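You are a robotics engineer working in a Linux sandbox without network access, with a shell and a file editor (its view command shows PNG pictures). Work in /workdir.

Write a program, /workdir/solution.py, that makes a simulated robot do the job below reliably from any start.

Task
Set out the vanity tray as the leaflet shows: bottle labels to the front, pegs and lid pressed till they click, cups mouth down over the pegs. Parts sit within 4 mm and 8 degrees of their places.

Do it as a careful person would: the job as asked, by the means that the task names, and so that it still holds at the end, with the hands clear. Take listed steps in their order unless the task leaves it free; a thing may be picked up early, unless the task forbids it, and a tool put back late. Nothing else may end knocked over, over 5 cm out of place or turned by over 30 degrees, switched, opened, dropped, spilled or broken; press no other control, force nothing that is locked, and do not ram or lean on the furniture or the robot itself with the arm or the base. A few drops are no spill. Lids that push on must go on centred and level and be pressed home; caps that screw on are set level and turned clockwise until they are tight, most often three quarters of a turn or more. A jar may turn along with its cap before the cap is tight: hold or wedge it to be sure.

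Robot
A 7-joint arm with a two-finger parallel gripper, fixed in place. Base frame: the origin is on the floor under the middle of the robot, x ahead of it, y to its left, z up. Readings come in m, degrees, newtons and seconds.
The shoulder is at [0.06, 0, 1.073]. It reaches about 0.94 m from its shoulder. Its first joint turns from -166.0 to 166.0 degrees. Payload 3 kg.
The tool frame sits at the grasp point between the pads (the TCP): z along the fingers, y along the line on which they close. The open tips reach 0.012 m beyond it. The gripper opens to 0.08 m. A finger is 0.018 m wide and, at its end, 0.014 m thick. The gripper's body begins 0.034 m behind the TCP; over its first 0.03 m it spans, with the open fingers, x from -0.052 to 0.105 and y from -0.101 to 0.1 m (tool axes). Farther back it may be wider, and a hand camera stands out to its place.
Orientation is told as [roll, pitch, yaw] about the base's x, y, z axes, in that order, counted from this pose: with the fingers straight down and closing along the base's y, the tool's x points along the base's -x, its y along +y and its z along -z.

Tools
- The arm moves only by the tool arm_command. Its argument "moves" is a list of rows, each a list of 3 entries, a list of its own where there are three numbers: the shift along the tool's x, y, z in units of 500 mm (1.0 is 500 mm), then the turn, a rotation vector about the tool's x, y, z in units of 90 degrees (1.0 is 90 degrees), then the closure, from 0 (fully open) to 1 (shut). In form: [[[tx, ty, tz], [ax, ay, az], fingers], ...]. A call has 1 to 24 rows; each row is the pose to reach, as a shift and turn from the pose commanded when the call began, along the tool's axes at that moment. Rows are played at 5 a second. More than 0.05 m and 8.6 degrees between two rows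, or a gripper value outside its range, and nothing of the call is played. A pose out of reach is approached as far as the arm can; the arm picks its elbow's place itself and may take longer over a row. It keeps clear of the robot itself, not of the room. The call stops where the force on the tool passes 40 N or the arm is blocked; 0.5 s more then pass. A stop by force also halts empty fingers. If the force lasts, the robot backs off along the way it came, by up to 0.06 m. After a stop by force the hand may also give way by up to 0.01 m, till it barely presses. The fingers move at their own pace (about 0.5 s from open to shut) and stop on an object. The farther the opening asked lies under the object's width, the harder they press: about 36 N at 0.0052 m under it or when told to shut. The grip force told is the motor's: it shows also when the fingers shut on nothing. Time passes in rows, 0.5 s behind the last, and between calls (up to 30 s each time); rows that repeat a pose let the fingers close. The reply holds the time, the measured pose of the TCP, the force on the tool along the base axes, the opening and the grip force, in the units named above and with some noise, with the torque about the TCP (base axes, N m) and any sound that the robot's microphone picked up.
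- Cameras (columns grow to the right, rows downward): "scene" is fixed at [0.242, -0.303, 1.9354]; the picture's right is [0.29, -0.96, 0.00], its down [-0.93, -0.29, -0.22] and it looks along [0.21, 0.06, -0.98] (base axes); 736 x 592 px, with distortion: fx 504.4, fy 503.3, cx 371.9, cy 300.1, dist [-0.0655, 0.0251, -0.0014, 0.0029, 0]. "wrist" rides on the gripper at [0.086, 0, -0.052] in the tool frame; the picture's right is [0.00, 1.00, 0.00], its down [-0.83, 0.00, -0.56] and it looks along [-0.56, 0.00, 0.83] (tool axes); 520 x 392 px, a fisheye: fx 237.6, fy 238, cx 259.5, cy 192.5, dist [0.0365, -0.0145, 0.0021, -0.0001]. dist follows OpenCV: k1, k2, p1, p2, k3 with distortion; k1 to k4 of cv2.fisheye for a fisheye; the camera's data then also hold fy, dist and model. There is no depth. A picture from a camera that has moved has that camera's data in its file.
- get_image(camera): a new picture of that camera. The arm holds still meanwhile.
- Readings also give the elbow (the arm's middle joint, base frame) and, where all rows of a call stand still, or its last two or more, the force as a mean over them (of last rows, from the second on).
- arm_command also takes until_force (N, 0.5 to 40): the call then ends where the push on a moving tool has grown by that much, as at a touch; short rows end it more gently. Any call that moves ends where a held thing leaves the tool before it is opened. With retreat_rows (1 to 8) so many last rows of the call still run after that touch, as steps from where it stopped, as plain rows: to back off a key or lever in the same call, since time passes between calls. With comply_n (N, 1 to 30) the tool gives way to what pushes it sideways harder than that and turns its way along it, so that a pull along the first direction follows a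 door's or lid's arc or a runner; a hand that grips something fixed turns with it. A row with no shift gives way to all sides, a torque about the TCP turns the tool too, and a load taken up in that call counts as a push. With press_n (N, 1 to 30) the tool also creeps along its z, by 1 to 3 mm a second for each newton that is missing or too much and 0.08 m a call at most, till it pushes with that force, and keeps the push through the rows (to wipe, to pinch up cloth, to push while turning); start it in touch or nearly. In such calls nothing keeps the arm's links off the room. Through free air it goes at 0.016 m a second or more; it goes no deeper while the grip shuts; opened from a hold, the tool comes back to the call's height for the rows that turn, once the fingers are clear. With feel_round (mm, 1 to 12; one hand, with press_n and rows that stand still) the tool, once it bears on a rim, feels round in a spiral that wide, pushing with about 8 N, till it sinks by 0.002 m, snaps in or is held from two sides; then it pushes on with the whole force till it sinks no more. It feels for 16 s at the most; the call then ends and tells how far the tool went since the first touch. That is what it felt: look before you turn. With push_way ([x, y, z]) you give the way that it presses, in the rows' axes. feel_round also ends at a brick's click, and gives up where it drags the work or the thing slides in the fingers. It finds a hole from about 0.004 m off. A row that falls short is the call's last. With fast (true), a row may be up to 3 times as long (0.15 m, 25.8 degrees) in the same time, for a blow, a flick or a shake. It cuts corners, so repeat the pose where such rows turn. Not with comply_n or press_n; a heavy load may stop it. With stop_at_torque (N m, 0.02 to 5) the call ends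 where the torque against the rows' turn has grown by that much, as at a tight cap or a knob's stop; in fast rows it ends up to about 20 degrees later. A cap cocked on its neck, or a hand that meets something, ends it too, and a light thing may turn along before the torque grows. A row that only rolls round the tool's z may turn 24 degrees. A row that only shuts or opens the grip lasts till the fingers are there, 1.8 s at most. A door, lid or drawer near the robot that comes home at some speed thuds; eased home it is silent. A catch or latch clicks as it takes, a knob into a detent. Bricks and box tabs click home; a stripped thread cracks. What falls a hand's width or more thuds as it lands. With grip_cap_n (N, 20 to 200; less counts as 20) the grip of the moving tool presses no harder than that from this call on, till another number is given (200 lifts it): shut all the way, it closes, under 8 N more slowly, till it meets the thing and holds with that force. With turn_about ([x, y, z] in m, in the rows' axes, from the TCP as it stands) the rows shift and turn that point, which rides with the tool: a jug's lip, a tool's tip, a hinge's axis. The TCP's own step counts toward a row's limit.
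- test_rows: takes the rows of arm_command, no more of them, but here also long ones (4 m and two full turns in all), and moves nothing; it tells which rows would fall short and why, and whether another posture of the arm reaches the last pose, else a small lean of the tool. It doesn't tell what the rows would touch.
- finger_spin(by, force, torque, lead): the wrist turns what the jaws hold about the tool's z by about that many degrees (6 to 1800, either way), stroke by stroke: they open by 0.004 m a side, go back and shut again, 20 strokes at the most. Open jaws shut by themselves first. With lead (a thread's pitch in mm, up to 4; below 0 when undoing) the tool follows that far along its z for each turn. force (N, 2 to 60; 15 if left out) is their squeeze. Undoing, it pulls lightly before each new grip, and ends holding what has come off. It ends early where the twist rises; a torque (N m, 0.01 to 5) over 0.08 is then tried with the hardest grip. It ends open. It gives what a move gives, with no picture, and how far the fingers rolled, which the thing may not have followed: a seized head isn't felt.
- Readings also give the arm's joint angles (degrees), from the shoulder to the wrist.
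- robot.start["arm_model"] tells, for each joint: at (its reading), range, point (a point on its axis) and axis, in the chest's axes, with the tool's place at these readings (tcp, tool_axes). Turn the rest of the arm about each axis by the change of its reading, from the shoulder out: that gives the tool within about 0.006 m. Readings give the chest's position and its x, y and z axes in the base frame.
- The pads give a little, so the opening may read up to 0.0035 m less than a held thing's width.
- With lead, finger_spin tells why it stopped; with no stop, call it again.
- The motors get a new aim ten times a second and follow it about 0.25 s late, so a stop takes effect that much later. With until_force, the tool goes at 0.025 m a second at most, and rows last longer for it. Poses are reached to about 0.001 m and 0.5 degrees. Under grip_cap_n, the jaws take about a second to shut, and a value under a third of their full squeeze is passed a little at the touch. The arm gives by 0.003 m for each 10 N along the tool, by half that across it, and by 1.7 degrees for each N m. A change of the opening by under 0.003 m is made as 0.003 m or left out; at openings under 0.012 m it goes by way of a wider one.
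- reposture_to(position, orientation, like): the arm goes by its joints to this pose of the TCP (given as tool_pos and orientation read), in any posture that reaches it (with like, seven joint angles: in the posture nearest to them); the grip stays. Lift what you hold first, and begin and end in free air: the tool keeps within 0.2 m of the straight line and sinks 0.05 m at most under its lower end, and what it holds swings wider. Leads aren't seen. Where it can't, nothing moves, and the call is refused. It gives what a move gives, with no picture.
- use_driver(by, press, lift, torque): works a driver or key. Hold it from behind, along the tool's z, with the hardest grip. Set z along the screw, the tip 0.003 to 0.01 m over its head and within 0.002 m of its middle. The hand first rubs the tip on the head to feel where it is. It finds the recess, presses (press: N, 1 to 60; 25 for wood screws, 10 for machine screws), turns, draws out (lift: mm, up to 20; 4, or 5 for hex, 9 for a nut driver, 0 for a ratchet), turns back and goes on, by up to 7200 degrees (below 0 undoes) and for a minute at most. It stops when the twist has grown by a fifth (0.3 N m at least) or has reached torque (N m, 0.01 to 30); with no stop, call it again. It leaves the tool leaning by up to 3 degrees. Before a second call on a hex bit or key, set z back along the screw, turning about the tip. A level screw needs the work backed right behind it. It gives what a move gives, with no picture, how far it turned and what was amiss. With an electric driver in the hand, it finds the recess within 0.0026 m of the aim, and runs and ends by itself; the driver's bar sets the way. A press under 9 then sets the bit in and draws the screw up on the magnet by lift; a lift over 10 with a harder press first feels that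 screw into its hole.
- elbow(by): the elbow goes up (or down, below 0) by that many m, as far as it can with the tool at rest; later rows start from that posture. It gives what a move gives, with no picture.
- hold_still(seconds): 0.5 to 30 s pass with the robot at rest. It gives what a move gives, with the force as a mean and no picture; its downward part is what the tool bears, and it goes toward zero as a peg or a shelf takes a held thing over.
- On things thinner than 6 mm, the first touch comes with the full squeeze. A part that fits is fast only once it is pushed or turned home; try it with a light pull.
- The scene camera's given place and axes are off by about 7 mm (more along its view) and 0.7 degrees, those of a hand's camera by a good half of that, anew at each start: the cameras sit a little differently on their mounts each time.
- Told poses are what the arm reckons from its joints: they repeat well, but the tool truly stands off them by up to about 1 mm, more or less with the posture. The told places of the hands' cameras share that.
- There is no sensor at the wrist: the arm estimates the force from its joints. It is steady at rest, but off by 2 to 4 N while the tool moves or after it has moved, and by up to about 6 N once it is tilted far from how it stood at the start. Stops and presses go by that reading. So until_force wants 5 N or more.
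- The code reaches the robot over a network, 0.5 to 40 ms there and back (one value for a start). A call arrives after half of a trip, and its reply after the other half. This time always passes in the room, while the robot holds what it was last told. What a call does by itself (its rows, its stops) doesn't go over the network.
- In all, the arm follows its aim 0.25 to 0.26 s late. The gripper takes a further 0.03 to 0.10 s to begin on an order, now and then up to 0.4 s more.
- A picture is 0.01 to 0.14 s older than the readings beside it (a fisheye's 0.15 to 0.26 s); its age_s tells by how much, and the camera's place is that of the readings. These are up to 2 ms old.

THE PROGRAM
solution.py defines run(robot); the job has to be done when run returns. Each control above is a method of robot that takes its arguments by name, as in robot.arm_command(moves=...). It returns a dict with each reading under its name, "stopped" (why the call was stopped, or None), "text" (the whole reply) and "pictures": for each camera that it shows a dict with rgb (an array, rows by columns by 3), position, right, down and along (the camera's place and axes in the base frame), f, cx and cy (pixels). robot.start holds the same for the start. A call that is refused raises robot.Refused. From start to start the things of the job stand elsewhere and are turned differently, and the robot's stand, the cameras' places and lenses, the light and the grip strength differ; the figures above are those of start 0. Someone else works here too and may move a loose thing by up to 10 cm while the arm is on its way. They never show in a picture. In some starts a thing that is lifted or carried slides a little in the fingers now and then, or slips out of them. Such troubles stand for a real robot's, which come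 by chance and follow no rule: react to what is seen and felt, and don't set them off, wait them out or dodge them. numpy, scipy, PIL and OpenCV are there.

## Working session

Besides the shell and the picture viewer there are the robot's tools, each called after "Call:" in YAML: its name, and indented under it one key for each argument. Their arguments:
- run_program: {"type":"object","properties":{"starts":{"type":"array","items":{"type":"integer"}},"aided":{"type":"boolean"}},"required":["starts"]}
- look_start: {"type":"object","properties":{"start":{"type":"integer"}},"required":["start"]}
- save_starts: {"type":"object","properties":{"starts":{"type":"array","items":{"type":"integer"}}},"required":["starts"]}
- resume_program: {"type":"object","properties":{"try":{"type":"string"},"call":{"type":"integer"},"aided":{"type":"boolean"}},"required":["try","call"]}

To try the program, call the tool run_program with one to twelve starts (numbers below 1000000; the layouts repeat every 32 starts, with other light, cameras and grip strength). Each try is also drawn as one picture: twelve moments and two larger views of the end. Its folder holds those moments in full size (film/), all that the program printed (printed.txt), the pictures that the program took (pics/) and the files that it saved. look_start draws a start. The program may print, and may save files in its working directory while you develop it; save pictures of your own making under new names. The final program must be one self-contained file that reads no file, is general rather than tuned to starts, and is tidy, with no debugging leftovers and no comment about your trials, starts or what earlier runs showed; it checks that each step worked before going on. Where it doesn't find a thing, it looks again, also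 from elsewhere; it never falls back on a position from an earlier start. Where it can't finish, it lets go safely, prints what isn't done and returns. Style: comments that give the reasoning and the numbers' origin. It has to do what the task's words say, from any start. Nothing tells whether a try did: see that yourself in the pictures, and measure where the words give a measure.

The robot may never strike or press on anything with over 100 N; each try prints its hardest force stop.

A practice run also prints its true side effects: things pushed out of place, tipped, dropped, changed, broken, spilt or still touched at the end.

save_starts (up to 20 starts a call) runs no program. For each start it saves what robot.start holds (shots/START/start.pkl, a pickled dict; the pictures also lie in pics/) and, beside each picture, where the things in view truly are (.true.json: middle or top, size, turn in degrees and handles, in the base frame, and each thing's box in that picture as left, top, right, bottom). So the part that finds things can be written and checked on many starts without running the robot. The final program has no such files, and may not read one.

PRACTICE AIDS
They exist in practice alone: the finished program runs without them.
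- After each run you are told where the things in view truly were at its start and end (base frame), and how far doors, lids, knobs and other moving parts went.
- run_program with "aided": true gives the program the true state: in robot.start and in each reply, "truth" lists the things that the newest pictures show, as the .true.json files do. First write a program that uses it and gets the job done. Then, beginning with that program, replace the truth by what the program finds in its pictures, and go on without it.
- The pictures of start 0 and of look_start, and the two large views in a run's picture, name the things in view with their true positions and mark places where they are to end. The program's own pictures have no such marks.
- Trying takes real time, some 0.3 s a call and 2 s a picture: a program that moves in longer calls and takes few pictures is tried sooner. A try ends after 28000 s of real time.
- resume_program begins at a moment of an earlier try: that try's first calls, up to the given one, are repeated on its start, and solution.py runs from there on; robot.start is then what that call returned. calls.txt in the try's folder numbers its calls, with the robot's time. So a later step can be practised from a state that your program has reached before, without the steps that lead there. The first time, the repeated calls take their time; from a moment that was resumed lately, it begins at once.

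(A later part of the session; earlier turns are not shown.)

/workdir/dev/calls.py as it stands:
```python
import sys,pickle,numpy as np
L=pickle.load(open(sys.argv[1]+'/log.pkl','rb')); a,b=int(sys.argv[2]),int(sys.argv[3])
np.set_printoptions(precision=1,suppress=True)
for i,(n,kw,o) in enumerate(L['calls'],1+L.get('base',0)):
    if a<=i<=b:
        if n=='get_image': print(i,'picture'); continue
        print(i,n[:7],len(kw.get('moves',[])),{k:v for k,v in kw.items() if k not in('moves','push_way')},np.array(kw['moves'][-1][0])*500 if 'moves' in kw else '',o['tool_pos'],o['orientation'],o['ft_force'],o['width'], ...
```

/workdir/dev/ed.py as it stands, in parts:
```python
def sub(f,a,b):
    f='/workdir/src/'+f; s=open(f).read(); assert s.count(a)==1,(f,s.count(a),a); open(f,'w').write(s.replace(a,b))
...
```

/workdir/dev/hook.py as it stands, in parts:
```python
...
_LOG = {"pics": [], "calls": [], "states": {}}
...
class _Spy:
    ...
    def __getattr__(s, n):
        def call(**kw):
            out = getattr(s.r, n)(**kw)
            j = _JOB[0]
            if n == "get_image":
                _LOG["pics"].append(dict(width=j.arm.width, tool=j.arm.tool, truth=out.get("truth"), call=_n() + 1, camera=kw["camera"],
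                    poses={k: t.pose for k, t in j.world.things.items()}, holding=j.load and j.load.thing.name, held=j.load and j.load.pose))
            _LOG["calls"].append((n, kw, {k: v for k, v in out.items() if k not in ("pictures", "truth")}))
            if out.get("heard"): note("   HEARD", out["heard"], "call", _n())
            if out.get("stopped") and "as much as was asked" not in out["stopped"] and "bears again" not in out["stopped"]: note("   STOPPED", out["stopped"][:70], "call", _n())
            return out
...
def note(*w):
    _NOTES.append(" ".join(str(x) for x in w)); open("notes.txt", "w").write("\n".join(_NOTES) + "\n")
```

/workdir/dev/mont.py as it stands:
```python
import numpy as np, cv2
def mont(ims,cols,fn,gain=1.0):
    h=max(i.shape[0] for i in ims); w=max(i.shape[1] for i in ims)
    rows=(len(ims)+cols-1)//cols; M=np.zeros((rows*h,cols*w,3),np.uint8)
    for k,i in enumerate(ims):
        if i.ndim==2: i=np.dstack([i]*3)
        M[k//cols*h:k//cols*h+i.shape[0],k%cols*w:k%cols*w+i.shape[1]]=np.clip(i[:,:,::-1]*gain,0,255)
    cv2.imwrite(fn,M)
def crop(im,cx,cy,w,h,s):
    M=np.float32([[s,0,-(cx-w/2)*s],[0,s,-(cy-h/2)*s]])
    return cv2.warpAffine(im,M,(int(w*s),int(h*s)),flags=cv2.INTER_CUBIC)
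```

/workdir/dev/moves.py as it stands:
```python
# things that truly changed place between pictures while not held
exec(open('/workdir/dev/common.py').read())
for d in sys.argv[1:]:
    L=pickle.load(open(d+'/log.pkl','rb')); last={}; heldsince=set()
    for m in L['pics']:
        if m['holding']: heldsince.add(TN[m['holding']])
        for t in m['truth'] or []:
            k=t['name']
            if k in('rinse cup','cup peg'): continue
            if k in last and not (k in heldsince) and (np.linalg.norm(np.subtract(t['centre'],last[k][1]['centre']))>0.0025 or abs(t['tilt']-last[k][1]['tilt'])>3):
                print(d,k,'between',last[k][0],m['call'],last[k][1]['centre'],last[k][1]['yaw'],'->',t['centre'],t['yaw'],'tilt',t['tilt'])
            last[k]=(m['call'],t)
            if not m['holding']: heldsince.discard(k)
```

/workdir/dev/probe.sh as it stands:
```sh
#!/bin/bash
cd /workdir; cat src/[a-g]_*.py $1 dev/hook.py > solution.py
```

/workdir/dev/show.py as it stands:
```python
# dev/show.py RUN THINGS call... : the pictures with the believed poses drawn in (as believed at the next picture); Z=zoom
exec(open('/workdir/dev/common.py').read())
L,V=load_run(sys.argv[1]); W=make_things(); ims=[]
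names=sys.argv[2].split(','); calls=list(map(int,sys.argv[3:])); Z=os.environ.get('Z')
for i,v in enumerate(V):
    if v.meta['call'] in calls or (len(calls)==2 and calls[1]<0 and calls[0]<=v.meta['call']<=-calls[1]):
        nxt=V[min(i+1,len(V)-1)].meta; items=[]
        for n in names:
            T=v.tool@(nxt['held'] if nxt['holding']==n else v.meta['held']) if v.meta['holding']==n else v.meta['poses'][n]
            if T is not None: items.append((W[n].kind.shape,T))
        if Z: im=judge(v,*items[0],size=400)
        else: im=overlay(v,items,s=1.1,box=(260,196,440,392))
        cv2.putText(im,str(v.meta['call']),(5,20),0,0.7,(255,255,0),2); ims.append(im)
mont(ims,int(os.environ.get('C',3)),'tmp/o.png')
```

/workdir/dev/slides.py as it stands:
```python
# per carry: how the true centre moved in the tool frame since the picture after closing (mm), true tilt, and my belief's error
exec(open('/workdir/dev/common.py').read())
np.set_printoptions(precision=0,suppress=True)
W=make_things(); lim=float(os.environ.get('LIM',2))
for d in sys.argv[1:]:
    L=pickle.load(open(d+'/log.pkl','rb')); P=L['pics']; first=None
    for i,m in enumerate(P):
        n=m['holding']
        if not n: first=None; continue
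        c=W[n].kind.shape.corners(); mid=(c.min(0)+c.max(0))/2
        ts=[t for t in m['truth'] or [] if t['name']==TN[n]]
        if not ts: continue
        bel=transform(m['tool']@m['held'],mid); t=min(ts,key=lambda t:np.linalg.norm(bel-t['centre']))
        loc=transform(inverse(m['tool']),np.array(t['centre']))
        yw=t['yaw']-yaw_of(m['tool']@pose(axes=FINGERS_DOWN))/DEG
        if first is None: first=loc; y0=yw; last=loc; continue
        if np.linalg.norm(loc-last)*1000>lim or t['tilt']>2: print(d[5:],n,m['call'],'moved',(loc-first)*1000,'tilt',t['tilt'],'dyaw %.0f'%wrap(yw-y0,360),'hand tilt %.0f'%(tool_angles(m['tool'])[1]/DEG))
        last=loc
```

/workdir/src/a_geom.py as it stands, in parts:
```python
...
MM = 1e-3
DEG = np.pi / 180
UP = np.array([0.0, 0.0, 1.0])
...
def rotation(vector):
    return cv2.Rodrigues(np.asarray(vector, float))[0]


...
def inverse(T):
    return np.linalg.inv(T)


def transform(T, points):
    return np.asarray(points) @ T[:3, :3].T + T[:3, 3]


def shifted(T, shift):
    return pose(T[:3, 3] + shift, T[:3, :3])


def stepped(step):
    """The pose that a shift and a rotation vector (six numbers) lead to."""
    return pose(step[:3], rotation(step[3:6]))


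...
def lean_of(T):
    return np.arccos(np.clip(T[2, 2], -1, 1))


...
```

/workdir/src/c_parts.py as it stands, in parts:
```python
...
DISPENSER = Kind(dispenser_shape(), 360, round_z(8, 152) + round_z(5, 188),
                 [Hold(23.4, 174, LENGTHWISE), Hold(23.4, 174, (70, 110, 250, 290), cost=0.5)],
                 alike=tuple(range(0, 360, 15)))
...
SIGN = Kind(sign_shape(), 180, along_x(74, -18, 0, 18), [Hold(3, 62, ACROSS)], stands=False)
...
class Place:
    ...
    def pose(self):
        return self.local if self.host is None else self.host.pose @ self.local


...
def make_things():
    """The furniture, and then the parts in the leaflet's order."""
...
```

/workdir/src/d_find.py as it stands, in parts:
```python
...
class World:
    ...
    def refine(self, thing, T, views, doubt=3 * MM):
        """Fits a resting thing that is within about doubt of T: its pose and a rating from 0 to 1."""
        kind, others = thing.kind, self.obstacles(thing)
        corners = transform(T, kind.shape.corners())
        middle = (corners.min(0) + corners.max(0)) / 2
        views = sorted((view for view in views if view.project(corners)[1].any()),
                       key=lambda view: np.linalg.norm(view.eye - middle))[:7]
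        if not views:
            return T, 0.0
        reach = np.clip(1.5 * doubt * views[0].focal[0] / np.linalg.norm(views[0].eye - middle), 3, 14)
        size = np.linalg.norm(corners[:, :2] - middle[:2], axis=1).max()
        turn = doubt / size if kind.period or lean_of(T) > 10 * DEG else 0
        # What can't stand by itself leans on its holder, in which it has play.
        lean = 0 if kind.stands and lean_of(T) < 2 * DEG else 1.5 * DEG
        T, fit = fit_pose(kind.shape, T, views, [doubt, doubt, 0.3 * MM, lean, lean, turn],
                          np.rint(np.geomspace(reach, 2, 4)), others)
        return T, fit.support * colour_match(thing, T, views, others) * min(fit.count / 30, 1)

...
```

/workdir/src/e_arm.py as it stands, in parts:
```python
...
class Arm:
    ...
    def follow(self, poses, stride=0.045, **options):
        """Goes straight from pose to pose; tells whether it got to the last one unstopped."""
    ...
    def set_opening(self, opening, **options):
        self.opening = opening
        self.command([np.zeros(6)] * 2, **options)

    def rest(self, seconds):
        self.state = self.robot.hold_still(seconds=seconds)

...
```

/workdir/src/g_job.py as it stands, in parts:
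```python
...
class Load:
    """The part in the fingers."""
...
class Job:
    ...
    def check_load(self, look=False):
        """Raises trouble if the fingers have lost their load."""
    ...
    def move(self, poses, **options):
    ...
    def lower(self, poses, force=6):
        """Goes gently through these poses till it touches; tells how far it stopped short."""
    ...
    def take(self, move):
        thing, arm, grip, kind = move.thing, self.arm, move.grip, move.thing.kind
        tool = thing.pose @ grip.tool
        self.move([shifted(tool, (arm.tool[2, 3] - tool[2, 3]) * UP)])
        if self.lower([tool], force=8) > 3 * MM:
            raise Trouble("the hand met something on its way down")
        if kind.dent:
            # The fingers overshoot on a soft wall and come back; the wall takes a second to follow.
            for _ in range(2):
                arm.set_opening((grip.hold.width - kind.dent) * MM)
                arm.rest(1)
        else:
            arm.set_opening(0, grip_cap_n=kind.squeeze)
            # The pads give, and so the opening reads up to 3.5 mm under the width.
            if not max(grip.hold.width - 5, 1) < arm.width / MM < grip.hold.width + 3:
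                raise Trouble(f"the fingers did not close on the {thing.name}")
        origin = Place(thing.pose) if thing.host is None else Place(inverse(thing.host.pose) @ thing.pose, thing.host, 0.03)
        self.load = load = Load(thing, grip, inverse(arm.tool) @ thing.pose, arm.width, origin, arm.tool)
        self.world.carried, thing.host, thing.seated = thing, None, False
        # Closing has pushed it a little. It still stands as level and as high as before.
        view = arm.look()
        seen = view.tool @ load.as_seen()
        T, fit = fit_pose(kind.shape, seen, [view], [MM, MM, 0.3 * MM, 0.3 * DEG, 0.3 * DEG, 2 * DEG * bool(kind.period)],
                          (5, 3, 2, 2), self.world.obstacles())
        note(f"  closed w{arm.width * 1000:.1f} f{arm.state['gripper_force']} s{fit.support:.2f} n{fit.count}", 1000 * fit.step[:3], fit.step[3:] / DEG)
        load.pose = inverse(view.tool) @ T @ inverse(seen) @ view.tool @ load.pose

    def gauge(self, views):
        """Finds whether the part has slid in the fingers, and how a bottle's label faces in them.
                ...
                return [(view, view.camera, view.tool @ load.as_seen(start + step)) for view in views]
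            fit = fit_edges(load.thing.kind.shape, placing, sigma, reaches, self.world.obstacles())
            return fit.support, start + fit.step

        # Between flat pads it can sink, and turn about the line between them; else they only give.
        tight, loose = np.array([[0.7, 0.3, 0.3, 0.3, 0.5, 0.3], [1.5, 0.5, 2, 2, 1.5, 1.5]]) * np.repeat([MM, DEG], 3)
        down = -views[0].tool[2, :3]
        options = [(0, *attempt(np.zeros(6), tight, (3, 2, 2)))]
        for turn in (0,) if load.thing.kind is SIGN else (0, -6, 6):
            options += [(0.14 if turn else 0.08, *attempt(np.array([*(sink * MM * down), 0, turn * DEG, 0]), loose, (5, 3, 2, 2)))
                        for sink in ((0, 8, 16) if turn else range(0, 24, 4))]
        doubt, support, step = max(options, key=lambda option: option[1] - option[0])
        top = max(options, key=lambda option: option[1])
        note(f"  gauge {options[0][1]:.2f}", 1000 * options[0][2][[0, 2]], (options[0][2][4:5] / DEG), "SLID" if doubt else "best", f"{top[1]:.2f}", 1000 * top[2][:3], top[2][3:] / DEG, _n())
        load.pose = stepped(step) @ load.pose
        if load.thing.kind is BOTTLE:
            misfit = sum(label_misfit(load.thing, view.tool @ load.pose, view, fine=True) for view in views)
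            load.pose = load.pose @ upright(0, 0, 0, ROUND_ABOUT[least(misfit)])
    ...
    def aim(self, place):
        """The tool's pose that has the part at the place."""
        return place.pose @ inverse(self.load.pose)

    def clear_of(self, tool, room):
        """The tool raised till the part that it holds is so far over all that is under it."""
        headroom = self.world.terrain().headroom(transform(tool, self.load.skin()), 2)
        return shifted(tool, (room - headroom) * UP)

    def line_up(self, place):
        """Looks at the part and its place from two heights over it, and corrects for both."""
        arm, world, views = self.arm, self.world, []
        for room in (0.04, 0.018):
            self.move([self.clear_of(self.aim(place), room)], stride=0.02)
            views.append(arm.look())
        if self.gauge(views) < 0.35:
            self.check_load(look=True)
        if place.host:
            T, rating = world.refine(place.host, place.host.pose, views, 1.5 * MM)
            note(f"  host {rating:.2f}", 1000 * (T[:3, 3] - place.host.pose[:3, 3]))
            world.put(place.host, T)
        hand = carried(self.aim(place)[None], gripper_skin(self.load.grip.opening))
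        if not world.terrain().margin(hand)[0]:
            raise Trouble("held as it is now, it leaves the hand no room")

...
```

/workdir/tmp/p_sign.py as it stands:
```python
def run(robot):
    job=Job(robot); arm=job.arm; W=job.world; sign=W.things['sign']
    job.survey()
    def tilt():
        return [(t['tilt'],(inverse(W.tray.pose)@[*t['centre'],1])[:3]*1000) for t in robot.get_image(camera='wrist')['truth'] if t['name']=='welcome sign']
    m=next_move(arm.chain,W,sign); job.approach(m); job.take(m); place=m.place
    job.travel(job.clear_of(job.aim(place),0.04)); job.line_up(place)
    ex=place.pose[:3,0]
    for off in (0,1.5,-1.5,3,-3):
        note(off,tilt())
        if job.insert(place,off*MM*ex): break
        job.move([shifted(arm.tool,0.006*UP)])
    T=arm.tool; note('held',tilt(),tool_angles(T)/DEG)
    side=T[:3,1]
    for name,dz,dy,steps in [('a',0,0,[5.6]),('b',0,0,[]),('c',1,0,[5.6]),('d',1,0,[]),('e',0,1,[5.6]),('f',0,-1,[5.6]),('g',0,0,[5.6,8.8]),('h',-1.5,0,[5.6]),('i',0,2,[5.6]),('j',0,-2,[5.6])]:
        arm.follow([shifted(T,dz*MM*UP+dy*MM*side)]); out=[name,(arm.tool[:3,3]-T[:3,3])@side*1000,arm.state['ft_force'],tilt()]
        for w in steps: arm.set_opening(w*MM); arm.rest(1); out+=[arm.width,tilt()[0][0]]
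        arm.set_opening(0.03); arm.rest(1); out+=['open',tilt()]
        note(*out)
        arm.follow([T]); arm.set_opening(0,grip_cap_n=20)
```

Call:
run_program:
  starts: [0]
  aided: true

```text
start 0: the program ran to its end; ended at 207 s after 154 calls; force stops 0; side effects: vt card is still touched; picture: runs/017_start0/film.png
truly, at the start (base frame, m): hand wash dispenser middle [0.822, -0.07, 0.835], turned 38.0 degrees; amenity caddy middle [0.399, 0.023, 0.771], turned 1.0 degrees; shower cap carton middle [0.369, 0.271, 0.79], turned -90.0 degrees; cotton bud carton middle [0.351, -0.246, 0.79], turned 107.0 degrees; teal dental kit middle [0.62, 0.16, 0.84], turned 0.0 degrees; comb carton middle [0.58, 0.16, 0.82], turned 0.0 degrees; orange dental kit middle [0.546, 0.16, 0.84], turned 0.0 degrees; welcome sign middle [0.383, 0.159, 0.785], turned 0.0 degrees; rinse cup middle [0.461, -0.554, 0.782], turned 105.0 degrees; rinse cup middle [0.647, -0.588, 0.782], turned -101.0 degrees; shampoo miniature middle [0.414, -0.238, 0.781], turned -107.0 degrees; conditioner miniature middle [0.308, -0.427, 0.781], turned 100.0 degrees; shower gel miniature middle [0.427, -0.67, 0.781], turned 20.0 degrees; body lotion miniature middle [0.403, -0.399, 0.781], turned -169.0 degrees; china soap dish middle [0.56, 0.312, 0.751], turned -91.0 degrees; lavender soap middle [0.324, -0.078, 0.75], turned 82.0 degrees
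truly, at the end (base frame, m): hand wash dispenser middle [0.822, -0.07, 0.835], turned 38.0 degrees; amenity caddy middle [0.399, 0.023, 0.771], turned 1.0 degrees; shower cap carton middle [0.369, 0.271, 0.79], turned -90.0 degrees; cotton bud carton middle [0.351, -0.246, 0.79], turned 107.0 degrees; teal dental kit middle [0.62, 0.16, 0.84], turned 0.0 degrees; comb carton middle [0.58, 0.16, 0.82], turned 0.0 degrees; orange dental kit middle [0.546, 0.16, 0.84], turned 0.0 degrees; welcome sign middle [0.5, -0.394, 0.79], turned -90.0 degrees; rinse cup middle [0.461, -0.554, 0.782], turned 105.0 degrees; rinse cup middle [0.647, -0.588, 0.782], turned -101.0 degrees; shampoo miniature middle [0.414, -0.238, 0.781], turned -107.0 degrees; conditioner miniature middle [0.308, -0.427, 0.781], turned 100.0 degrees; shower gel miniature middle [0.427, -0.67, 0.781], turned 20.0 degrees; body lotion miniature middle [0.403, -0.399, 0.781], turned -169.0 degrees; china soap dish middle [0.56, 0.312, 0.751], turned -91.0 degrees; lavender soap middle [0.324, -0.078, 0.75], turned 82.0 degrees
```

```bash
cd /workdir && cat dev/ed.py; cat runs/017_start0/notes.txt | cut -c1-220; python3 dev/moves.py runs/017_start0
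```

```text
def sub(f,a,b):
    f='/workdir/src/'+f; s=open(f).read(); assert s.count(a)==1,(f,s.count(a),a); open(f,'w').write(s.replace(a,b))
def between(f,a,b,new):
    f='/workdir/src/'+f; s=open(f).read(); i=s.index(a); j=s.index(b,i) if b else len(s); open(f,'w').write(s[:i]+new+s[j:])
  hover 0.89 [0.6 0.8 0. ] -0.6
  closed w2.6 f36.2 s0.97 n62 [0.2 0.5 0. ] [ 0.   0.1 -0.2]
  gauge 0.83 [0.2 0. ] [0.4] best 0.83 [0.2 0.2 0. ] [-0.1  0.4 -0.3] 52
  host 0.97 [ 0.1 -0.2 -0. ]
0 [(1, array([142.2, -55.3,  79.7]))]
  lowered [0.1 0.2] [-0.4  1.2 -0.7] of 10.0 [-0.3, -1.6, 0.1] 56
held [(0, array([144.2, -54.3,  50.7]))] [-90.3 -23.6  -0.2]
a 0.0 [-0.3, -1.5, -0.2] [(0, array([144.2, -54.3,  50.7]))] 0.0049 0 open [(0, array([144.2, -54.3,  50.7]))]
b 0.0 [-0.1, -1.5, -0.7] [(0, array([144.2, -54.3,  50.7]))] open [(10, array([144.2, -60.3,  50.7]))]
c -0.0045421609335813285 [-0.1, -1.6, -0.7] [(0, array([144.2, -54.3,  51.7]))] 0.0052 1 open [(11, array([144.2, -48.3,  50.7]))]
d 0.29801305649476784 [-0.5, -1.7, -0.6] [(0, array([144.2, -54.3,  51.7]))] open [(10, array([144.2, -48.3,  50.7]))]
e 0.39801180820853627 [-0.7, -1.1, 2.0] [(0, array([144.2, -54.3,  50.7]))] 0.0052 1 open [(5, array([144.2, -57.3,  50.7]))]
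f -0.3006999582739826 [1.4, 0.3, 2.2] [(0, array([144.2, -54.3,  50.7]))] 0.007 2 open [(10, array([144.2, -60.3,  50.7]))]
g -0.30089188906774705 [-0.2, -2.4, 1.6] [(0, array([144.2, -54.3,  50.7]))] 0.007 0 0.0096 0 open [(0, array([144.2, -54.3,  50.7]))]
h 0.501209277151503 [0.6, -1.1, 3.9] [(0, array([144.2, -54.3,  50.7]))] 0.0052 0 open [(0, array([144.2, -54.3,  50.7]))]
i 1.6994669780545297 [-1.4, -0.2, -1.1] [(1, array([145.2, -53.3,  52.7]))] 0.0052 0 open [(2, array([145.2, -52.3,  50.7]))]
j -1.801384965854085 [1.3, -1.0, -1.4] [(1, array([144.2, -55.3,  50.7]))] 0.0052 0 open [(1, array([144.2, -55.3,  50.7]))]
```

```bash
cd /workdir && python3 - <<'E'
s=open('dev/hook.py').read()
s=s.replace('''            out = getattr(s.r, n)(**kw)
''','''            if len(_LOG["calls"]) > 1300 or sum(x.startswith("TROUBLE") for x in _NOTES) > 7: raise SystemError("dev guard")
            out = getattr(s.r, n)(**kw)
''')
open('dev/hook.py','w').write(s)
s=open('tmp/p_sign.py').read()
i=s.index("    for name,dz")
s=s[:i]+'''    for rep in range(7):
      for name,dz,steps in [('P1',-1.5,[5.6]),('P2',-1.5,[5.6,9]),('P3',-1,[8,4.4]),('P4',-1,[4.0])]:
        arm.follow([shifted(T,2*MM*UP)]); arm.follow([shifted(T,dz*MM*UP)]); out=[name,arm.state['ft_force']]
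        for w in steps: arm.set_opening(w*MM); arm.rest(1); out+=[arm.width]
        out+=[tilt()[0][0]]
        arm.set_opening(0.03); arm.rest(4); out+=['open',tilt()[0]]
        note(*out)
        arm.follow([T]); arm.set_opening(0,grip_cap_n=20)
'''
open('tmp/p_sign.py','w').write(s)
E
dev/probe.sh tmp/p_sign.py
```

```text
(no output)
```

Call:
run_program:
  starts: [32]
  aided: true

```text
start 32: the program ran to its end; ended at 523 s after 369 calls; force stops 0; side effects: vt card is still touched; picture: runs/018_start32/film.png
truly, at the start (base frame, m): hand wash dispenser middle [0.822, -0.07, 0.835], turned 38.0 degrees; amenity caddy middle [0.399, 0.023, 0.771], turned 1.0 degrees; shower cap carton middle [0.369, 0.271, 0.79], turned -90.0 degrees; cotton bud carton middle [0.351, -0.246, 0.79], turned 107.0 degrees; teal dental kit middle [0.62, 0.16, 0.84], turned 0.0 degrees; comb carton middle [0.58, 0.16, 0.82], turned 0.0 degrees; orange dental kit middle [0.546, 0.16, 0.84], turned 0.0 degrees; welcome sign middle [0.383, 0.159, 0.785], turned 0.0 degrees; rinse cup middle [0.461, -0.554, 0.782], turned 105.0 degrees; rinse cup middle [0.647, -0.588, 0.782], turned -101.0 degrees; shampoo miniature middle [0.414, -0.238, 0.781], turned -107.0 degrees; conditioner miniature middle [0.308, -0.427, 0.781], turned 100.0 degrees; shower gel miniature middle [0.427, -0.67, 0.781], turned 20.0 degrees; body lotion miniature middle [0.403, -0.399, 0.781], turned -169.0 degrees; china soap dish middle [0.56, 0.312, 0.751], turned -91.0 degrees; lavender soap middle [0.324, -0.078, 0.75], turned 82.0 degrees
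truly, at the end (base frame, m): hand wash dispenser middle [0.822, -0.07, 0.835], turned 38.0 degrees; amenity caddy middle [0.399, 0.023, 0.771], turned 1.0 degrees; shower cap carton middle [0.369, 0.271, 0.79], turned -90.0 degrees; cotton bud carton middle [0.351, -0.246, 0.79], turned 107.0 degrees; teal dental kit middle [0.62, 0.154, 0.84], turned -2.0 degrees; comb carton middle [0.58, 0.155, 0.82], turned -2.0 degrees; orange dental kit middle [0.546, 0.156, 0.84], turned -2.0 degrees; welcome sign middle [0.5, -0.395, 0.79], turned -88.0 degrees; rinse cup middle [0.461, -0.554, 0.782], turned 105.0 degrees; rinse cup middle [0.647, -0.588, 0.782], turned -101.0 degrees; shampoo miniature middle [0.414, -0.238, 0.781], turned -107.0 degrees; conditioner miniature middle [0.308, -0.427, 0.781], turned 100.0 degrees; shower gel miniature middle [0.427, -0.67, 0.781], turned 20.0 degrees; body lotion miniature middle [0.403, -0.399, 0.781], turned -169.0 degrees; china soap dish middle [0.56, 0.312, 0.751], turned -91.0 degrees; lavender soap middle [0.324, -0.078, 0.75], turned 82.0 degrees
```

```bash
cd /workdir && head -8 runs/018_start32/notes.txt | cut -c1-160;  grep "^P" runs/018_start32/notes.txt | sort -s -k1,1 | cut -c1-220
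```

```text
  hover 0.33 [0.6 0.1 0. ] -0.8
  closed w2.4 f31.2 s0.71 n70 [-0.  -0.2  0. ] [-0.1  0.  -1.8]
  gauge 0.45 [0.2 0.1] [0.3] SLID 0.62 [-3.4 -0.3  7.9] [-0.4 -0.3  1.5] 54
  host 0.97 [ 1.1 -0.9  0.1]
0 [(1, array([141.2, -55.6,  79.2]))]
  lowered [0.4 0.3] [-0.5  0.1 -1.2] of 10.0 [0.5, 0.6, 0.4] 60
held [(1, array([143.2, -54.6,  60.2]))] [-86.2 -24.3   0.5]
P1 [-0.8, 1.7, 4.6] 0.0051 1 open (1, array([142.2, -54.6,  60.2]))
P1 [-0.8, 1.7, 4.6] 0.0051 1 open (1, array([142.2, -54.6,  60.2]))
P1 [0.0, 0.9, 2.2] 0.0051 1 open (10, array([143.3, -61.6,  59.2]))
P1 [-1.1, -0.4, -1.0] 0.0054 0 open (2, array([145.2, -54.6,  50.2]))
P1 [-1.7, 0.8, 3.1] 0.0051 2 open (2, array([146.2, -54.6,  50.2]))
P1 [-2.0, 1.7, -0.5] 0.0054 2 open (3, array([146.2, -53.6,  50.2]))
P1 [-1.8, 0.2, 1.0] 0.0054 1 open (3, array([146.2, -53.6,  50.2]))
P1 [-2.0, -0.4, -0.9] 0.0054 1 open (11, array([145.2, -48.6,  49.2]))
P2 [-0.7, 0.8, -0.6] 0.0054 0.0087 3 open (10, array([142.3, -61.6,  59.2]))
P2 [-0.5, 0.8, 2.6] 0.0054 0.0087 3 open (10, array([143.3, -60.6,  59.2]))
P2 [-1.6, 1.9, 2.0] 0.0054 0.009 3 open (3, array([145.2, -53.6,  50.2]))
P2 [-1.5, -1.3, 0.5] 0.0054 0.009 3 open (4, array([146.2, -52.6,  50.2]))
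P2 [-1.2, 3.4, 0.3] 0.0051 0.0084 2 open (2, array([146.2, -53.6,  50.2]))
P2 [-1.7, -0.2, 1.4] 0.0051 0.0084 0 open (0, array([145.2, -55.6,  50.2]))
P2 [-1.8, -1.5, 0.6] 0.0054 0.0087 2 open (2, array([145.2, -53.6,  50.2]))
P3 [0.1, 1.2, 3.2] 0.0072 0.0045 1 open (10, array([143.3, -60.6,  59.2]))
P3 [-0.8, 3.2, -0.7] 0.0072 0.0048 0 open (10, array([146.2, -49.6,  50.2]))
P3 [-1.1, 2.1, 1.4] 0.0072 0.0042 1 open (0, array([146.2, -55.6,  50.2]))
P3 [-1.2, 0.9, 1.0] 0.0072 0.0045 1 open (0, array([146.2, -55.6,  50.2]))
P3 [-2.3, -0.2, -0.7] 0.0072 0.0048 1 open (11, array([145.2, -48.6,  49.2]))
P3 [-2.2, 0.9, 1.1] 0.0072 0.0042 1 open (3, array([145.2, -53.6,  50.2]))
P3 [-1.5, 2.5, -3.3] 0.0072 0.0048 1 open (11, array([145.2, -48.6,  49.2]))
P4 [-1.0, 0.1, 1.5] 0.0033 0 open (9, array([142.2, -47.6,  60.2]))
P4 [-1.8, 0.0, 0.1] 0.0039 0 open (2, array([145.2, -54.6,  50.2]))
P4 [-1.2, 0.6, -2.4] 0.0039 1 open (1, array([146.2, -54.6,  50.2]))
P4 [-1.7, 1.3, -1.4] 0.0039 1 open (0, array([146.2, -55.6,  50.2]))
P4 [-1.6, 2.3, -0.3] 0.0036 1 open (1, array([145.2, -54.6,  50.2]))
P4 [-1.0, 0.6, 1.7] 0.0039 1 open (3, array([145.2, -53.6,  50.2]))
P4 [-1.1, -1.1, -0.8] 0.0045 1 open (2, array([145.2, -53.6,  50.2]))
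```

```bash
cd /workdir && python3 dev/moves.py runs/018_start32 | head; python3 dev/slides.py runs/018_start32 | head -3; python3 dev/calls.py runs/018_start32 40 56 | cut -c1-200; C=3 python3 dev/show.py runs/018_start32 sign,rack 42 -56
```

```text
runs/018_start32 teal dental kit between 44 48 [0.62, 0.16, 0.84] 0.0 -> [0.62, 0.153, 0.84] -1.0 tilt 1
runs/018_start32 comb carton between 44 48 [0.58, 0.16, 0.82] 0.0 -> [0.58, 0.156, 0.82] -1.0 tilt 0
runs/018_start32 orange dental kit between 44 48 [0.546, 0.16, 0.84] 0.0 -> [0.546, 0.156, 0.84] -1.0 tilt 0
018_start32 sign 78 moved [ 1. -0. -2.] tilt 3 dyaw -0 hand tilt -24
018_start32 sign 81 moved [ 1. -6. -1.] tilt 10 dyaw -0 hand tilt -24
018_start32 sign 90 moved [ 1.  0. -1.] tilt 1 dyaw -0 hand tilt -24
40 arm_com 10 {} [151.2  89.   54.7] [0.3831, 0.1593, 0.9807] [0.9, 23.8, -2.3] [0.1, 0.7, -0.9] 0.015 0.1  
41 elbow 0 {'by': 0.3}  [0.3831, 0.1593, 0.9807] [0.9, 23.8, -2.3] [0.0, 0.5, -0.8] 0.015 0.1  
42 picture
43 arm_com 8 {} [-49.5  -0.9 112.2] [0.3832, 0.1602, 0.8585] [0.5, 23.5, -2.5] [-0.4, -0.4, -1.1] 0.015 0.0  
44 picture
45 arm_com 2 {} [-0.6  0.7 -0.3] [0.3839, 0.1609, 0.8588] [0.1, 23.1, -3.7] [-0.2, -0.3, -0.3] 0.015 0.2  
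46 arm_com 11 {'until_force': 8} [-14.6  -0.1  34.1] [0.3839, 0.1608, 0.8218] [-0.3, 23.4, -3.8] [0.4, -0.2, -0.6] 0.015 0.1  
47 arm_com 2 {'grip_cap_n': 200} [0. 0. 0.] [0.3838, 0.1609, 0.8219] [-0.1, 23.6, -3.5] [0.3, -0.2, 1.0] 0.0024 31.2  
48 picture
49 arm_com 24 {} [-115.  -545.8 -109.5] [0.497, -0.3936, 0.8766] [0.2, 24.1, -88.3] [-0.1, 0.3, -1.9] 0.0024 31.0  
50 arm_com 2 {} [ 0.8  2.9 -0.2] [0.5003, -0.3925, 0.8772] [0.2, 24.1, -88.3] [-0.4, 1.1, -0.7] 0.0024 30.9  
51 arm_com 2 {} [-0.4 -0.4 -0. ] [0.4998, -0.3932, 0.8771] [-0.6, 24.1, -88.1] [-0.4, 0.5, -1.1] 0.0024 30.9  
52 picture
53 arm_com 3 {} [-8.7  0.3 20.2] [0.5004, -0.3929, 0.8552] [0.2, 24.2, -88.3] [0.5, 0.7, 0.3] 0.0024 31.3  
54 picture
55 picture
56 arm_com 3 {} [-3.4  0.8  5. ] [0.5014, -0.3934, 0.8491] [0.5, 24.4, -86.2] [-0.9, 0.5, -0.3] 0.0024 30.9  
```

View /workdir/tmp/o.png

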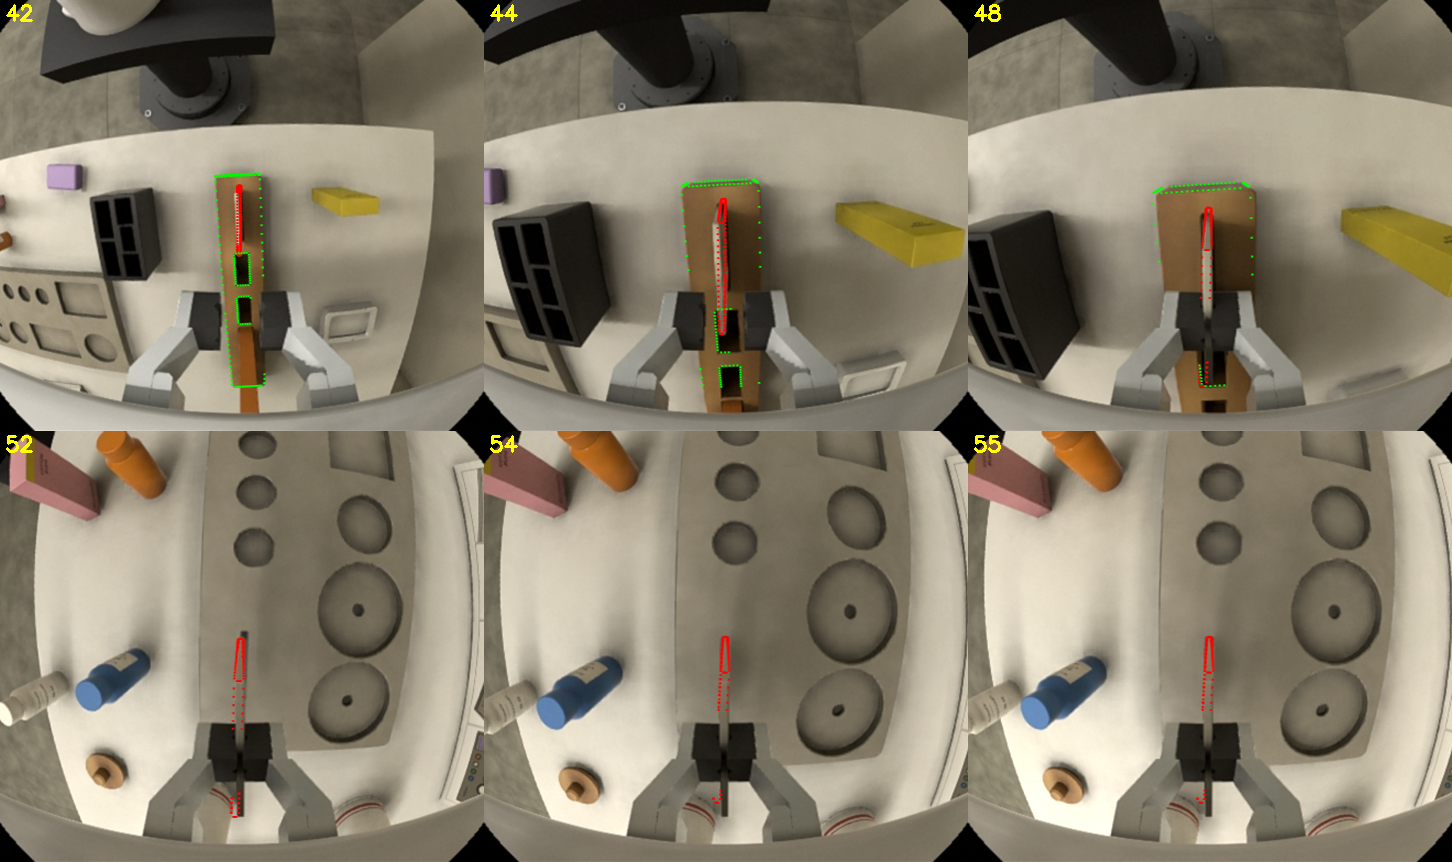

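```bash
cd /workdir && python3 - <<'E'
exec(open('dev/ed.py').read())
sub('g_job.py','''        self.load = load = Load(thing, grip, inverse(arm.tool) @ thing.pose, arm.width, origin, arm.tool)
''','''        # The pads have centred and squared it. Along them it is off by what the hand was off.
        miss = inverse(arm.tool) @ tool
        held = stepped([miss[0, 3], 0, miss[2, 3], 0, miss[0, 2], 0]) @ inverse(grip.tool)
        self.load = load = Load(thing, grip, held, arm.width, origin, arm.tool)
''')
sub('g_job.py','''[MM, MM, 0.3 * MM, 0.3 * DEG, 0.3 * DEG, 2 * DEG * bool(kind.period)],''','''[MM, MM, 0.3 * MM, 0.3 * DEG, 0.3 * DEG, (2 if kind is DISPENSER else 0.2) * DEG],''')
sub('g_job.py','''        for turn in (0,) if load.thing.kind is SIGN else (0, -6, 6):
''','''        for turn in (0, -6, 6):
''')
sub('g_job.py','''        if self.gauge(views) < 0.35:
            self.check_load(look=True)
''','''        if self.load.thing.kind is SIGN:
            self.feel_foot(place)
        elif self.gauge(views) < 0.35:
            self.check_load(look=True)
''')
sub('g_job.py','''    def line_up(self, place):
''','''    def feel_foot(self, place):
        """Finds by touch how far the sign has slid, since edge on it hardly shows against the tray."""
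        arm, load = self.arm, self.load
        beside = self.clear_of(shifted(self.aim(place), 0.012 * place.pose[:3, 1]), 0)
        self.move([shifted(beside, 0.018 * UP)])
        sunk = self.lower([shifted(beside, -0.016 * UP)]) - 0.016
        note("  felt", 1000 * sunk)
        if abs(sunk) > 2.5 * MM:
            load.pose = inverse(arm.tool) @ shifted(arm.tool @ load.pose, -sunk * UP)
        self.move([shifted(arm.tool, 0.005 * UP)])

    def line_up(self, place):
''')
sub('d_find.py','''        turn = doubt / size if kind.period or lean_of(T) > 10 * DEG else 0
''','''        turn = doubt / size if kind.period or lean_of(T) > 10 * DEG else 0
        if kind is SIGN and lean_of(T) < 20 * DEG:
            turn = 0.2 * DEG    # its slot tells its turn better than its own edges do
''')
s=open('tmp/p_sign.py').read()
i=s.index("    for rep in")
s=s[:i]+'''    P0=T@job.load.pose
    for rep in range(4):
      for name,roll,push,steps in [('Q1',2.5,2,[]),('Q2',2.5,2,[5.6]),('Q3',0,3.5,[5.6]),('Q4',3.5,1.5,[5.6]),('Q5',-2.5,-2,[5.6])]:
        P=P0@pose((0,push*MM,0.01),rotation((-roll*DEG,0,0)))@pose((0,0,-0.01)); L=P@inverse(job.load.pose)
        arm.follow([shifted(T,2*MM*UP)]); arm.follow([shifted(L,2*MM*UP)]); d=job.lower([shifted(L,-3*MM*UP)]); out=[name,round(d*1000,1),arm.state['ft_force'],tilt()[0]]
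        for w in steps: arm.set_opening(w*MM); arm.rest(1); out+=[arm.width]
        arm.set_opening(0.04); arm.rest(2); out+=['open',tilt()[0]]
        arm.rest(20); out+=[tilt()[0]]
        note(*out)
        arm.follow([T]); arm.set_opening(0,grip_cap_n=20); arm.set_opening(0,grip_cap_n=200)
'''
s=s.replace("place.pose[:3,0]","place.pose[:3,0]").replace("[*t['centre'],1])[:3]*1000)","[*t['centre'],1])[:3].round(4)*1000)")
open('tmp/p_sign.py','w').write(s)
E
dev/probe.sh tmp/p_sign.py
```

```text
(no output)
```

Call:
run_program:
  starts: [32]
  aided: true

```text
start 32: the program ran to its end; ended at 834 s after 381 calls; force stops 0; side effects: vt card is still touched; picture: runs/019_start32/film.png
truly, at the start (base frame, m): hand wash dispenser middle [0.822, -0.07, 0.835], turned 38.0 degrees; amenity caddy middle [0.399, 0.023, 0.771], turned 1.0 degrees; shower cap carton middle [0.369, 0.271, 0.79], turned -90.0 degrees; cotton bud carton middle [0.351, -0.246, 0.79], turned 107.0 degrees; teal dental kit middle [0.62, 0.16, 0.84], turned 0.0 degrees; comb carton middle [0.58, 0.16, 0.82], turned 0.0 degrees; orange dental kit middle [0.546, 0.16, 0.84], turned 0.0 degrees; welcome sign middle [0.383, 0.159, 0.785], turned 0.0 degrees; rinse cup middle [0.461, -0.554, 0.782], turned 105.0 degrees; rinse cup middle [0.647, -0.588, 0.782], turned -101.0 degrees; shampoo miniature middle [0.414, -0.238, 0.781], turned -107.0 degrees; conditioner miniature middle [0.308, -0.427, 0.781], turned 100.0 degrees; shower gel miniature middle [0.427, -0.67, 0.781], turned 20.0 degrees; body lotion miniature middle [0.403, -0.399, 0.781], turned -169.0 degrees; china soap dish middle [0.56, 0.312, 0.751], turned -91.0 degrees; lavender soap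 middle [0.324, -0.078, 0.75], turned 82.0 degrees
truly, at the end (base frame, m): hand wash dispenser middle [0.822, -0.07, 0.835], turned 38.0 degrees; amenity caddy middle [0.399, 0.023, 0.771], turned 1.0 degrees; shower cap carton middle [0.369, 0.271, 0.79], turned -90.0 degrees; cotton bud carton middle [0.351, -0.246, 0.79], turned 107.0 degrees; teal dental kit middle [0.62, 0.16, 0.84], turned 0.0 degrees; comb carton middle [0.58, 0.16, 0.82], turned 0.0 degrees; orange dental kit middle [0.546, 0.16, 0.84], turned 0.0 degrees; welcome sign middle [0.502, -0.397, 0.795], turned -90.0 degrees; rinse cup middle [0.461, -0.554, 0.782], turned 105.0 degrees; rinse cup middle [0.647, -0.588, 0.782], turned -101.0 degrees; shampoo miniature middle [0.414, -0.238, 0.781], turned -107.0 degrees; conditioner miniature middle [0.308, -0.427, 0.781], turned 100.0 degrees; shower gel miniature middle [0.427, -0.67, 0.781], turned 20.0 degrees; body lotion miniature middle [0.403, -0.399, 0.781], turned -169.0 degrees; china soap dish middle [0.56, 0.312, 0.751], turned -91.0 degrees; lavender soap middle [0.324, -0.078, 0.75], turned 82.0 degrees
```

```bash
cd /workdir && grep -v "^Q" runs/019_start32/notes.txt | cut -c1-160;  grep "^Q" runs/019_start32/notes.txt | sort -s -k1,1 | sed 's/array//g; s/[()]//g' | cut -c1-220
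```

```text
  hover 0.82 [ 0.3  2.5 -0. ] -0.1
  closed w2.4 f31.1 s0.51 n68 [-0.1 -1.3  0. ] [ 0. -0.  0.]
  felt -0.5899232896960788
  host 0.91 [ 1.4 -0.8  0.2]
0 [(0, array([142.6, -43.1,  65.9]))]
  lowered [-0.2 -0. ] [ -0.2  -0.  -10.1] of 10.0 [-0.7, -0.2, -0.4] 61
1.5 [(0, array([143.6, -53.1,  66.9]))]
  lowered [-0.2 -0.3] [ 0.  -0.2 -9.6] of 10.0 [-0.5, 0.4, 1.6] 67
-1.5 [(0, array([145.6, -53.1,  66.9]))]
  lowered [-0.1  0.5] [-0.8  0.2 -9.7] of 10.0 [-0.7, 0.3, 1.4] 75
3 [(0, array([142.6, -53.1,  66.9]))]
  lowered [ 0.3 -0.4] [ 0.6  0.2 -8.9] of 10.0 [-0.6, 0.1, -0.6] 82
-3 [(0, array([146.6, -54.1,  65.9]))]
  lowered [ 0.4 -0.2] [ 0.3 -0.1 -9.3] of 10.0 [-1.0, -0.2, 2.0] 89
held [(1, array([140.6, -54.1,  65.9]))] [-90.3 -24.4  -0.3]
Q1 0.6 [-0.1, 0.7, -1.1] 3, [140.6, -50.1,  63.9] open 16, [140.6, -41.1,  59.9] 16, [140.6, -41.1,  59.9]
Q1 1.0 [-3.7, -0.1, 0.3] 12, [147.6, -52.1,  55.9] open 15, [147.6, -48.1,  54.9] 15, [147.6, -48.1,  54.9]
Q1 2.8 [-2.3, 0.7, -0.5] 12, [147.6, -52.1,  55.9] open 15, [147.6, -49.1,  54.9] 15, [147.6, -49.1,  54.9]
Q1 2.4 [0.1, -0.2, -0.8] 11, [147.6, -52.1,  55.9] open 15, [147.6, -49.1,  54.9] 15, [147.6, -49.1,  54.9]
Q2 2.5 [-0.6, 0.9, 4.4] 3, [140.6, -50.1,  60.9] 0.0045 open 16, [140.6, -41.1,  59.9] 16, [140.6, -41.1,  59.9]
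Q2 3.3 [-0.3, 0.2, -0.3] 12, [147.6, -52.1,  55.9] 0.0048 open 15, [146.6, -48.1,  54.9] 15, [146.6, -48.1,  54.9]
Q2 3.0 [-0.8, 1.2, -1.6] 12, [147.6, -52.1,  55.9] 0.0063 open 15, [147.6, -49.1,  54.9] 15, [147.6, -49.1,  54.9]
Q2 3.2 [-0.6, 1.1, -0.3] 11, [147.6, -52.1,  55.9] 0.0063 open 15, [147.6, -49.1,  54.9] 15, [147.6, -49.1,  54.9]
Q3 0.9 [0.1, 1.9, 2.8] 0, [141.6, -50.1,  60.9] 0.0045 open 14, [141.6, -41.1,  59.9] 14, [141.6, -41.1,  59.9]
Q3 2.8 [-1.7, 0.5, 0.1] 11, [147.6, -53.1,  55.9] 0.0066 open 11, [147.6, -53.1,  55.9] 11, [147.6, -53.1,  55.9]
Q3 2.9 [-1.2, 0.3, -0.6] 11, [146.6, -53.1,  55.9] 0.0063 open 11, [146.6, -53.1,  55.9] 11, [146.6, -53.1,  55.9]
Q3 2.5 [-1.8, 0.6, -0.5] 11, [147.6, -53.1,  55.9] 0.0066 open 11, [147.6, -53.1,  55.9] 11, [147.6, -53.1,  55.9]
Q4 3.0 [-0.7, 0.0, -0.1] 4, [141.6, -50.1,  60.9] 0.0045 open 17, [141.6, -41.1,  58.9] 17, [141.6, -41.1,  59.9]
Q4 2.8 [-1.3, 0.2, -0.2] 12, [147.6, -52.1,  55.9] 0.0063 open 15, [147.6, -49.1,  54.9] 15, [147.6, -49.1,  54.9]
Q4 2.9 [-1.5, 0.3, 0.1] 12, [146.6, -52.1,  55.9] 0.0063 open 15, [147.6, -48.1,  54.9] 15, [147.6, -48.1,  54.9]
Q4 2.5 [-0.5, 0.2, 3.0] 12, [147.6, -52.1,  54.9] 0.0048 open 15, [147.6, -49.1,  54.9] 15, [147.6, -49.1,  54.9]
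Q5 2.6 [0.1, -0.1, 4.3] 2, [141.6, -56.1,  60.9] 0.0045 open 15, [147.6, -63.1,  54.9] 15, [147.6, -63.1,  54.9]
Q5 3.2 [0.2, -0.4, -1.2] 10, [147.6, -56.1,  55.9] 0.0063 open 15, [147.6, -63.1,  54.9] 15, [147.6, -63.1,  54.9]
Q5 3.3 [1.6, -0.8, 0.2] 10, [147.6, -57.1,  55.9] 0.0045 open 10, [147.6, -56.1,  55.9] 10, [147.6, -56.1,  55.9]
Q5 1.2 [-0.5, 1.3, 1.6] 11, [147.6, -57.1,  55.9] 0.0063 open 15, [147.6, -63.1,  54.9] 15, [147.6, -63.1,  54.9]
```

```bash
cd /workdir && cat > dev/t16.py <<'E'
exec(open('/workdir/dev/common.py').read())
np.set_printoptions(precision=1,suppress=True)
W=make_things()
for d in sys.argv[1:]:
    L=pickle.load(open(d+'/log.pkl','rb')); P=L['pics']; out=[]
    for i,m in enumerate(P[:-1]):
        n=m['holding']
        if n and P[i+1]['holding']!=n and n!='dish':
            H=m['held']; z=transform(inverse(H),np.zeros(3))[2]
            out.append('%s %.1f'%(n[:6],transform(H,(0,0,z))[1]*1000))
    print(d,', '.join(out[:24]))
E
python3 dev/t16.py runs/013_start0 runs/013_start1 runs/012_start0 runs/017_start0 runs/018_start32; Z=1 C=4 python3 dev/show.py runs/019_start32 sign 42 -56
```

```text
runs/013_start0 left p 1.2, left p 0.6, right  0.8, right  0.9, left c 1.3, right  0.5, right  0.1, jar 0.8, lid 0.8, caddy 0.8, yellow 0.9, pink c 0.6, orange 0.9, comb 0.5, teal k 0.9, dispen 0.7, shampo 0.5, condit 0.6, shower 0.5, body l 0.3, sign 0.7
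runs/013_start1 left p 0.3, left p 0.4, right  0.4, right  0.4, right  0.5, right  0.3, left c 0.7, right  0.4, right  -0.6, jar 0.7, lid 0.4, caddy 0.3, caddy 0.2, yellow 0.3, dispen 0.3, body l 0.3, condit 0.3, body l 0.3, shampo 0.3Traceback (most recent call last):
  File "/workdir/dev/t16.py", line 5, in <module>
    L=pickle.load(open(d+'/log.pkl','rb')); P=L['pics']; out=[]
                  ~~~~^^^^^^^^^^^^^^^^^^^
FileNotFoundError: [Errno 2] No such file or directory: 'runs/012_start0/log.pkl'
```

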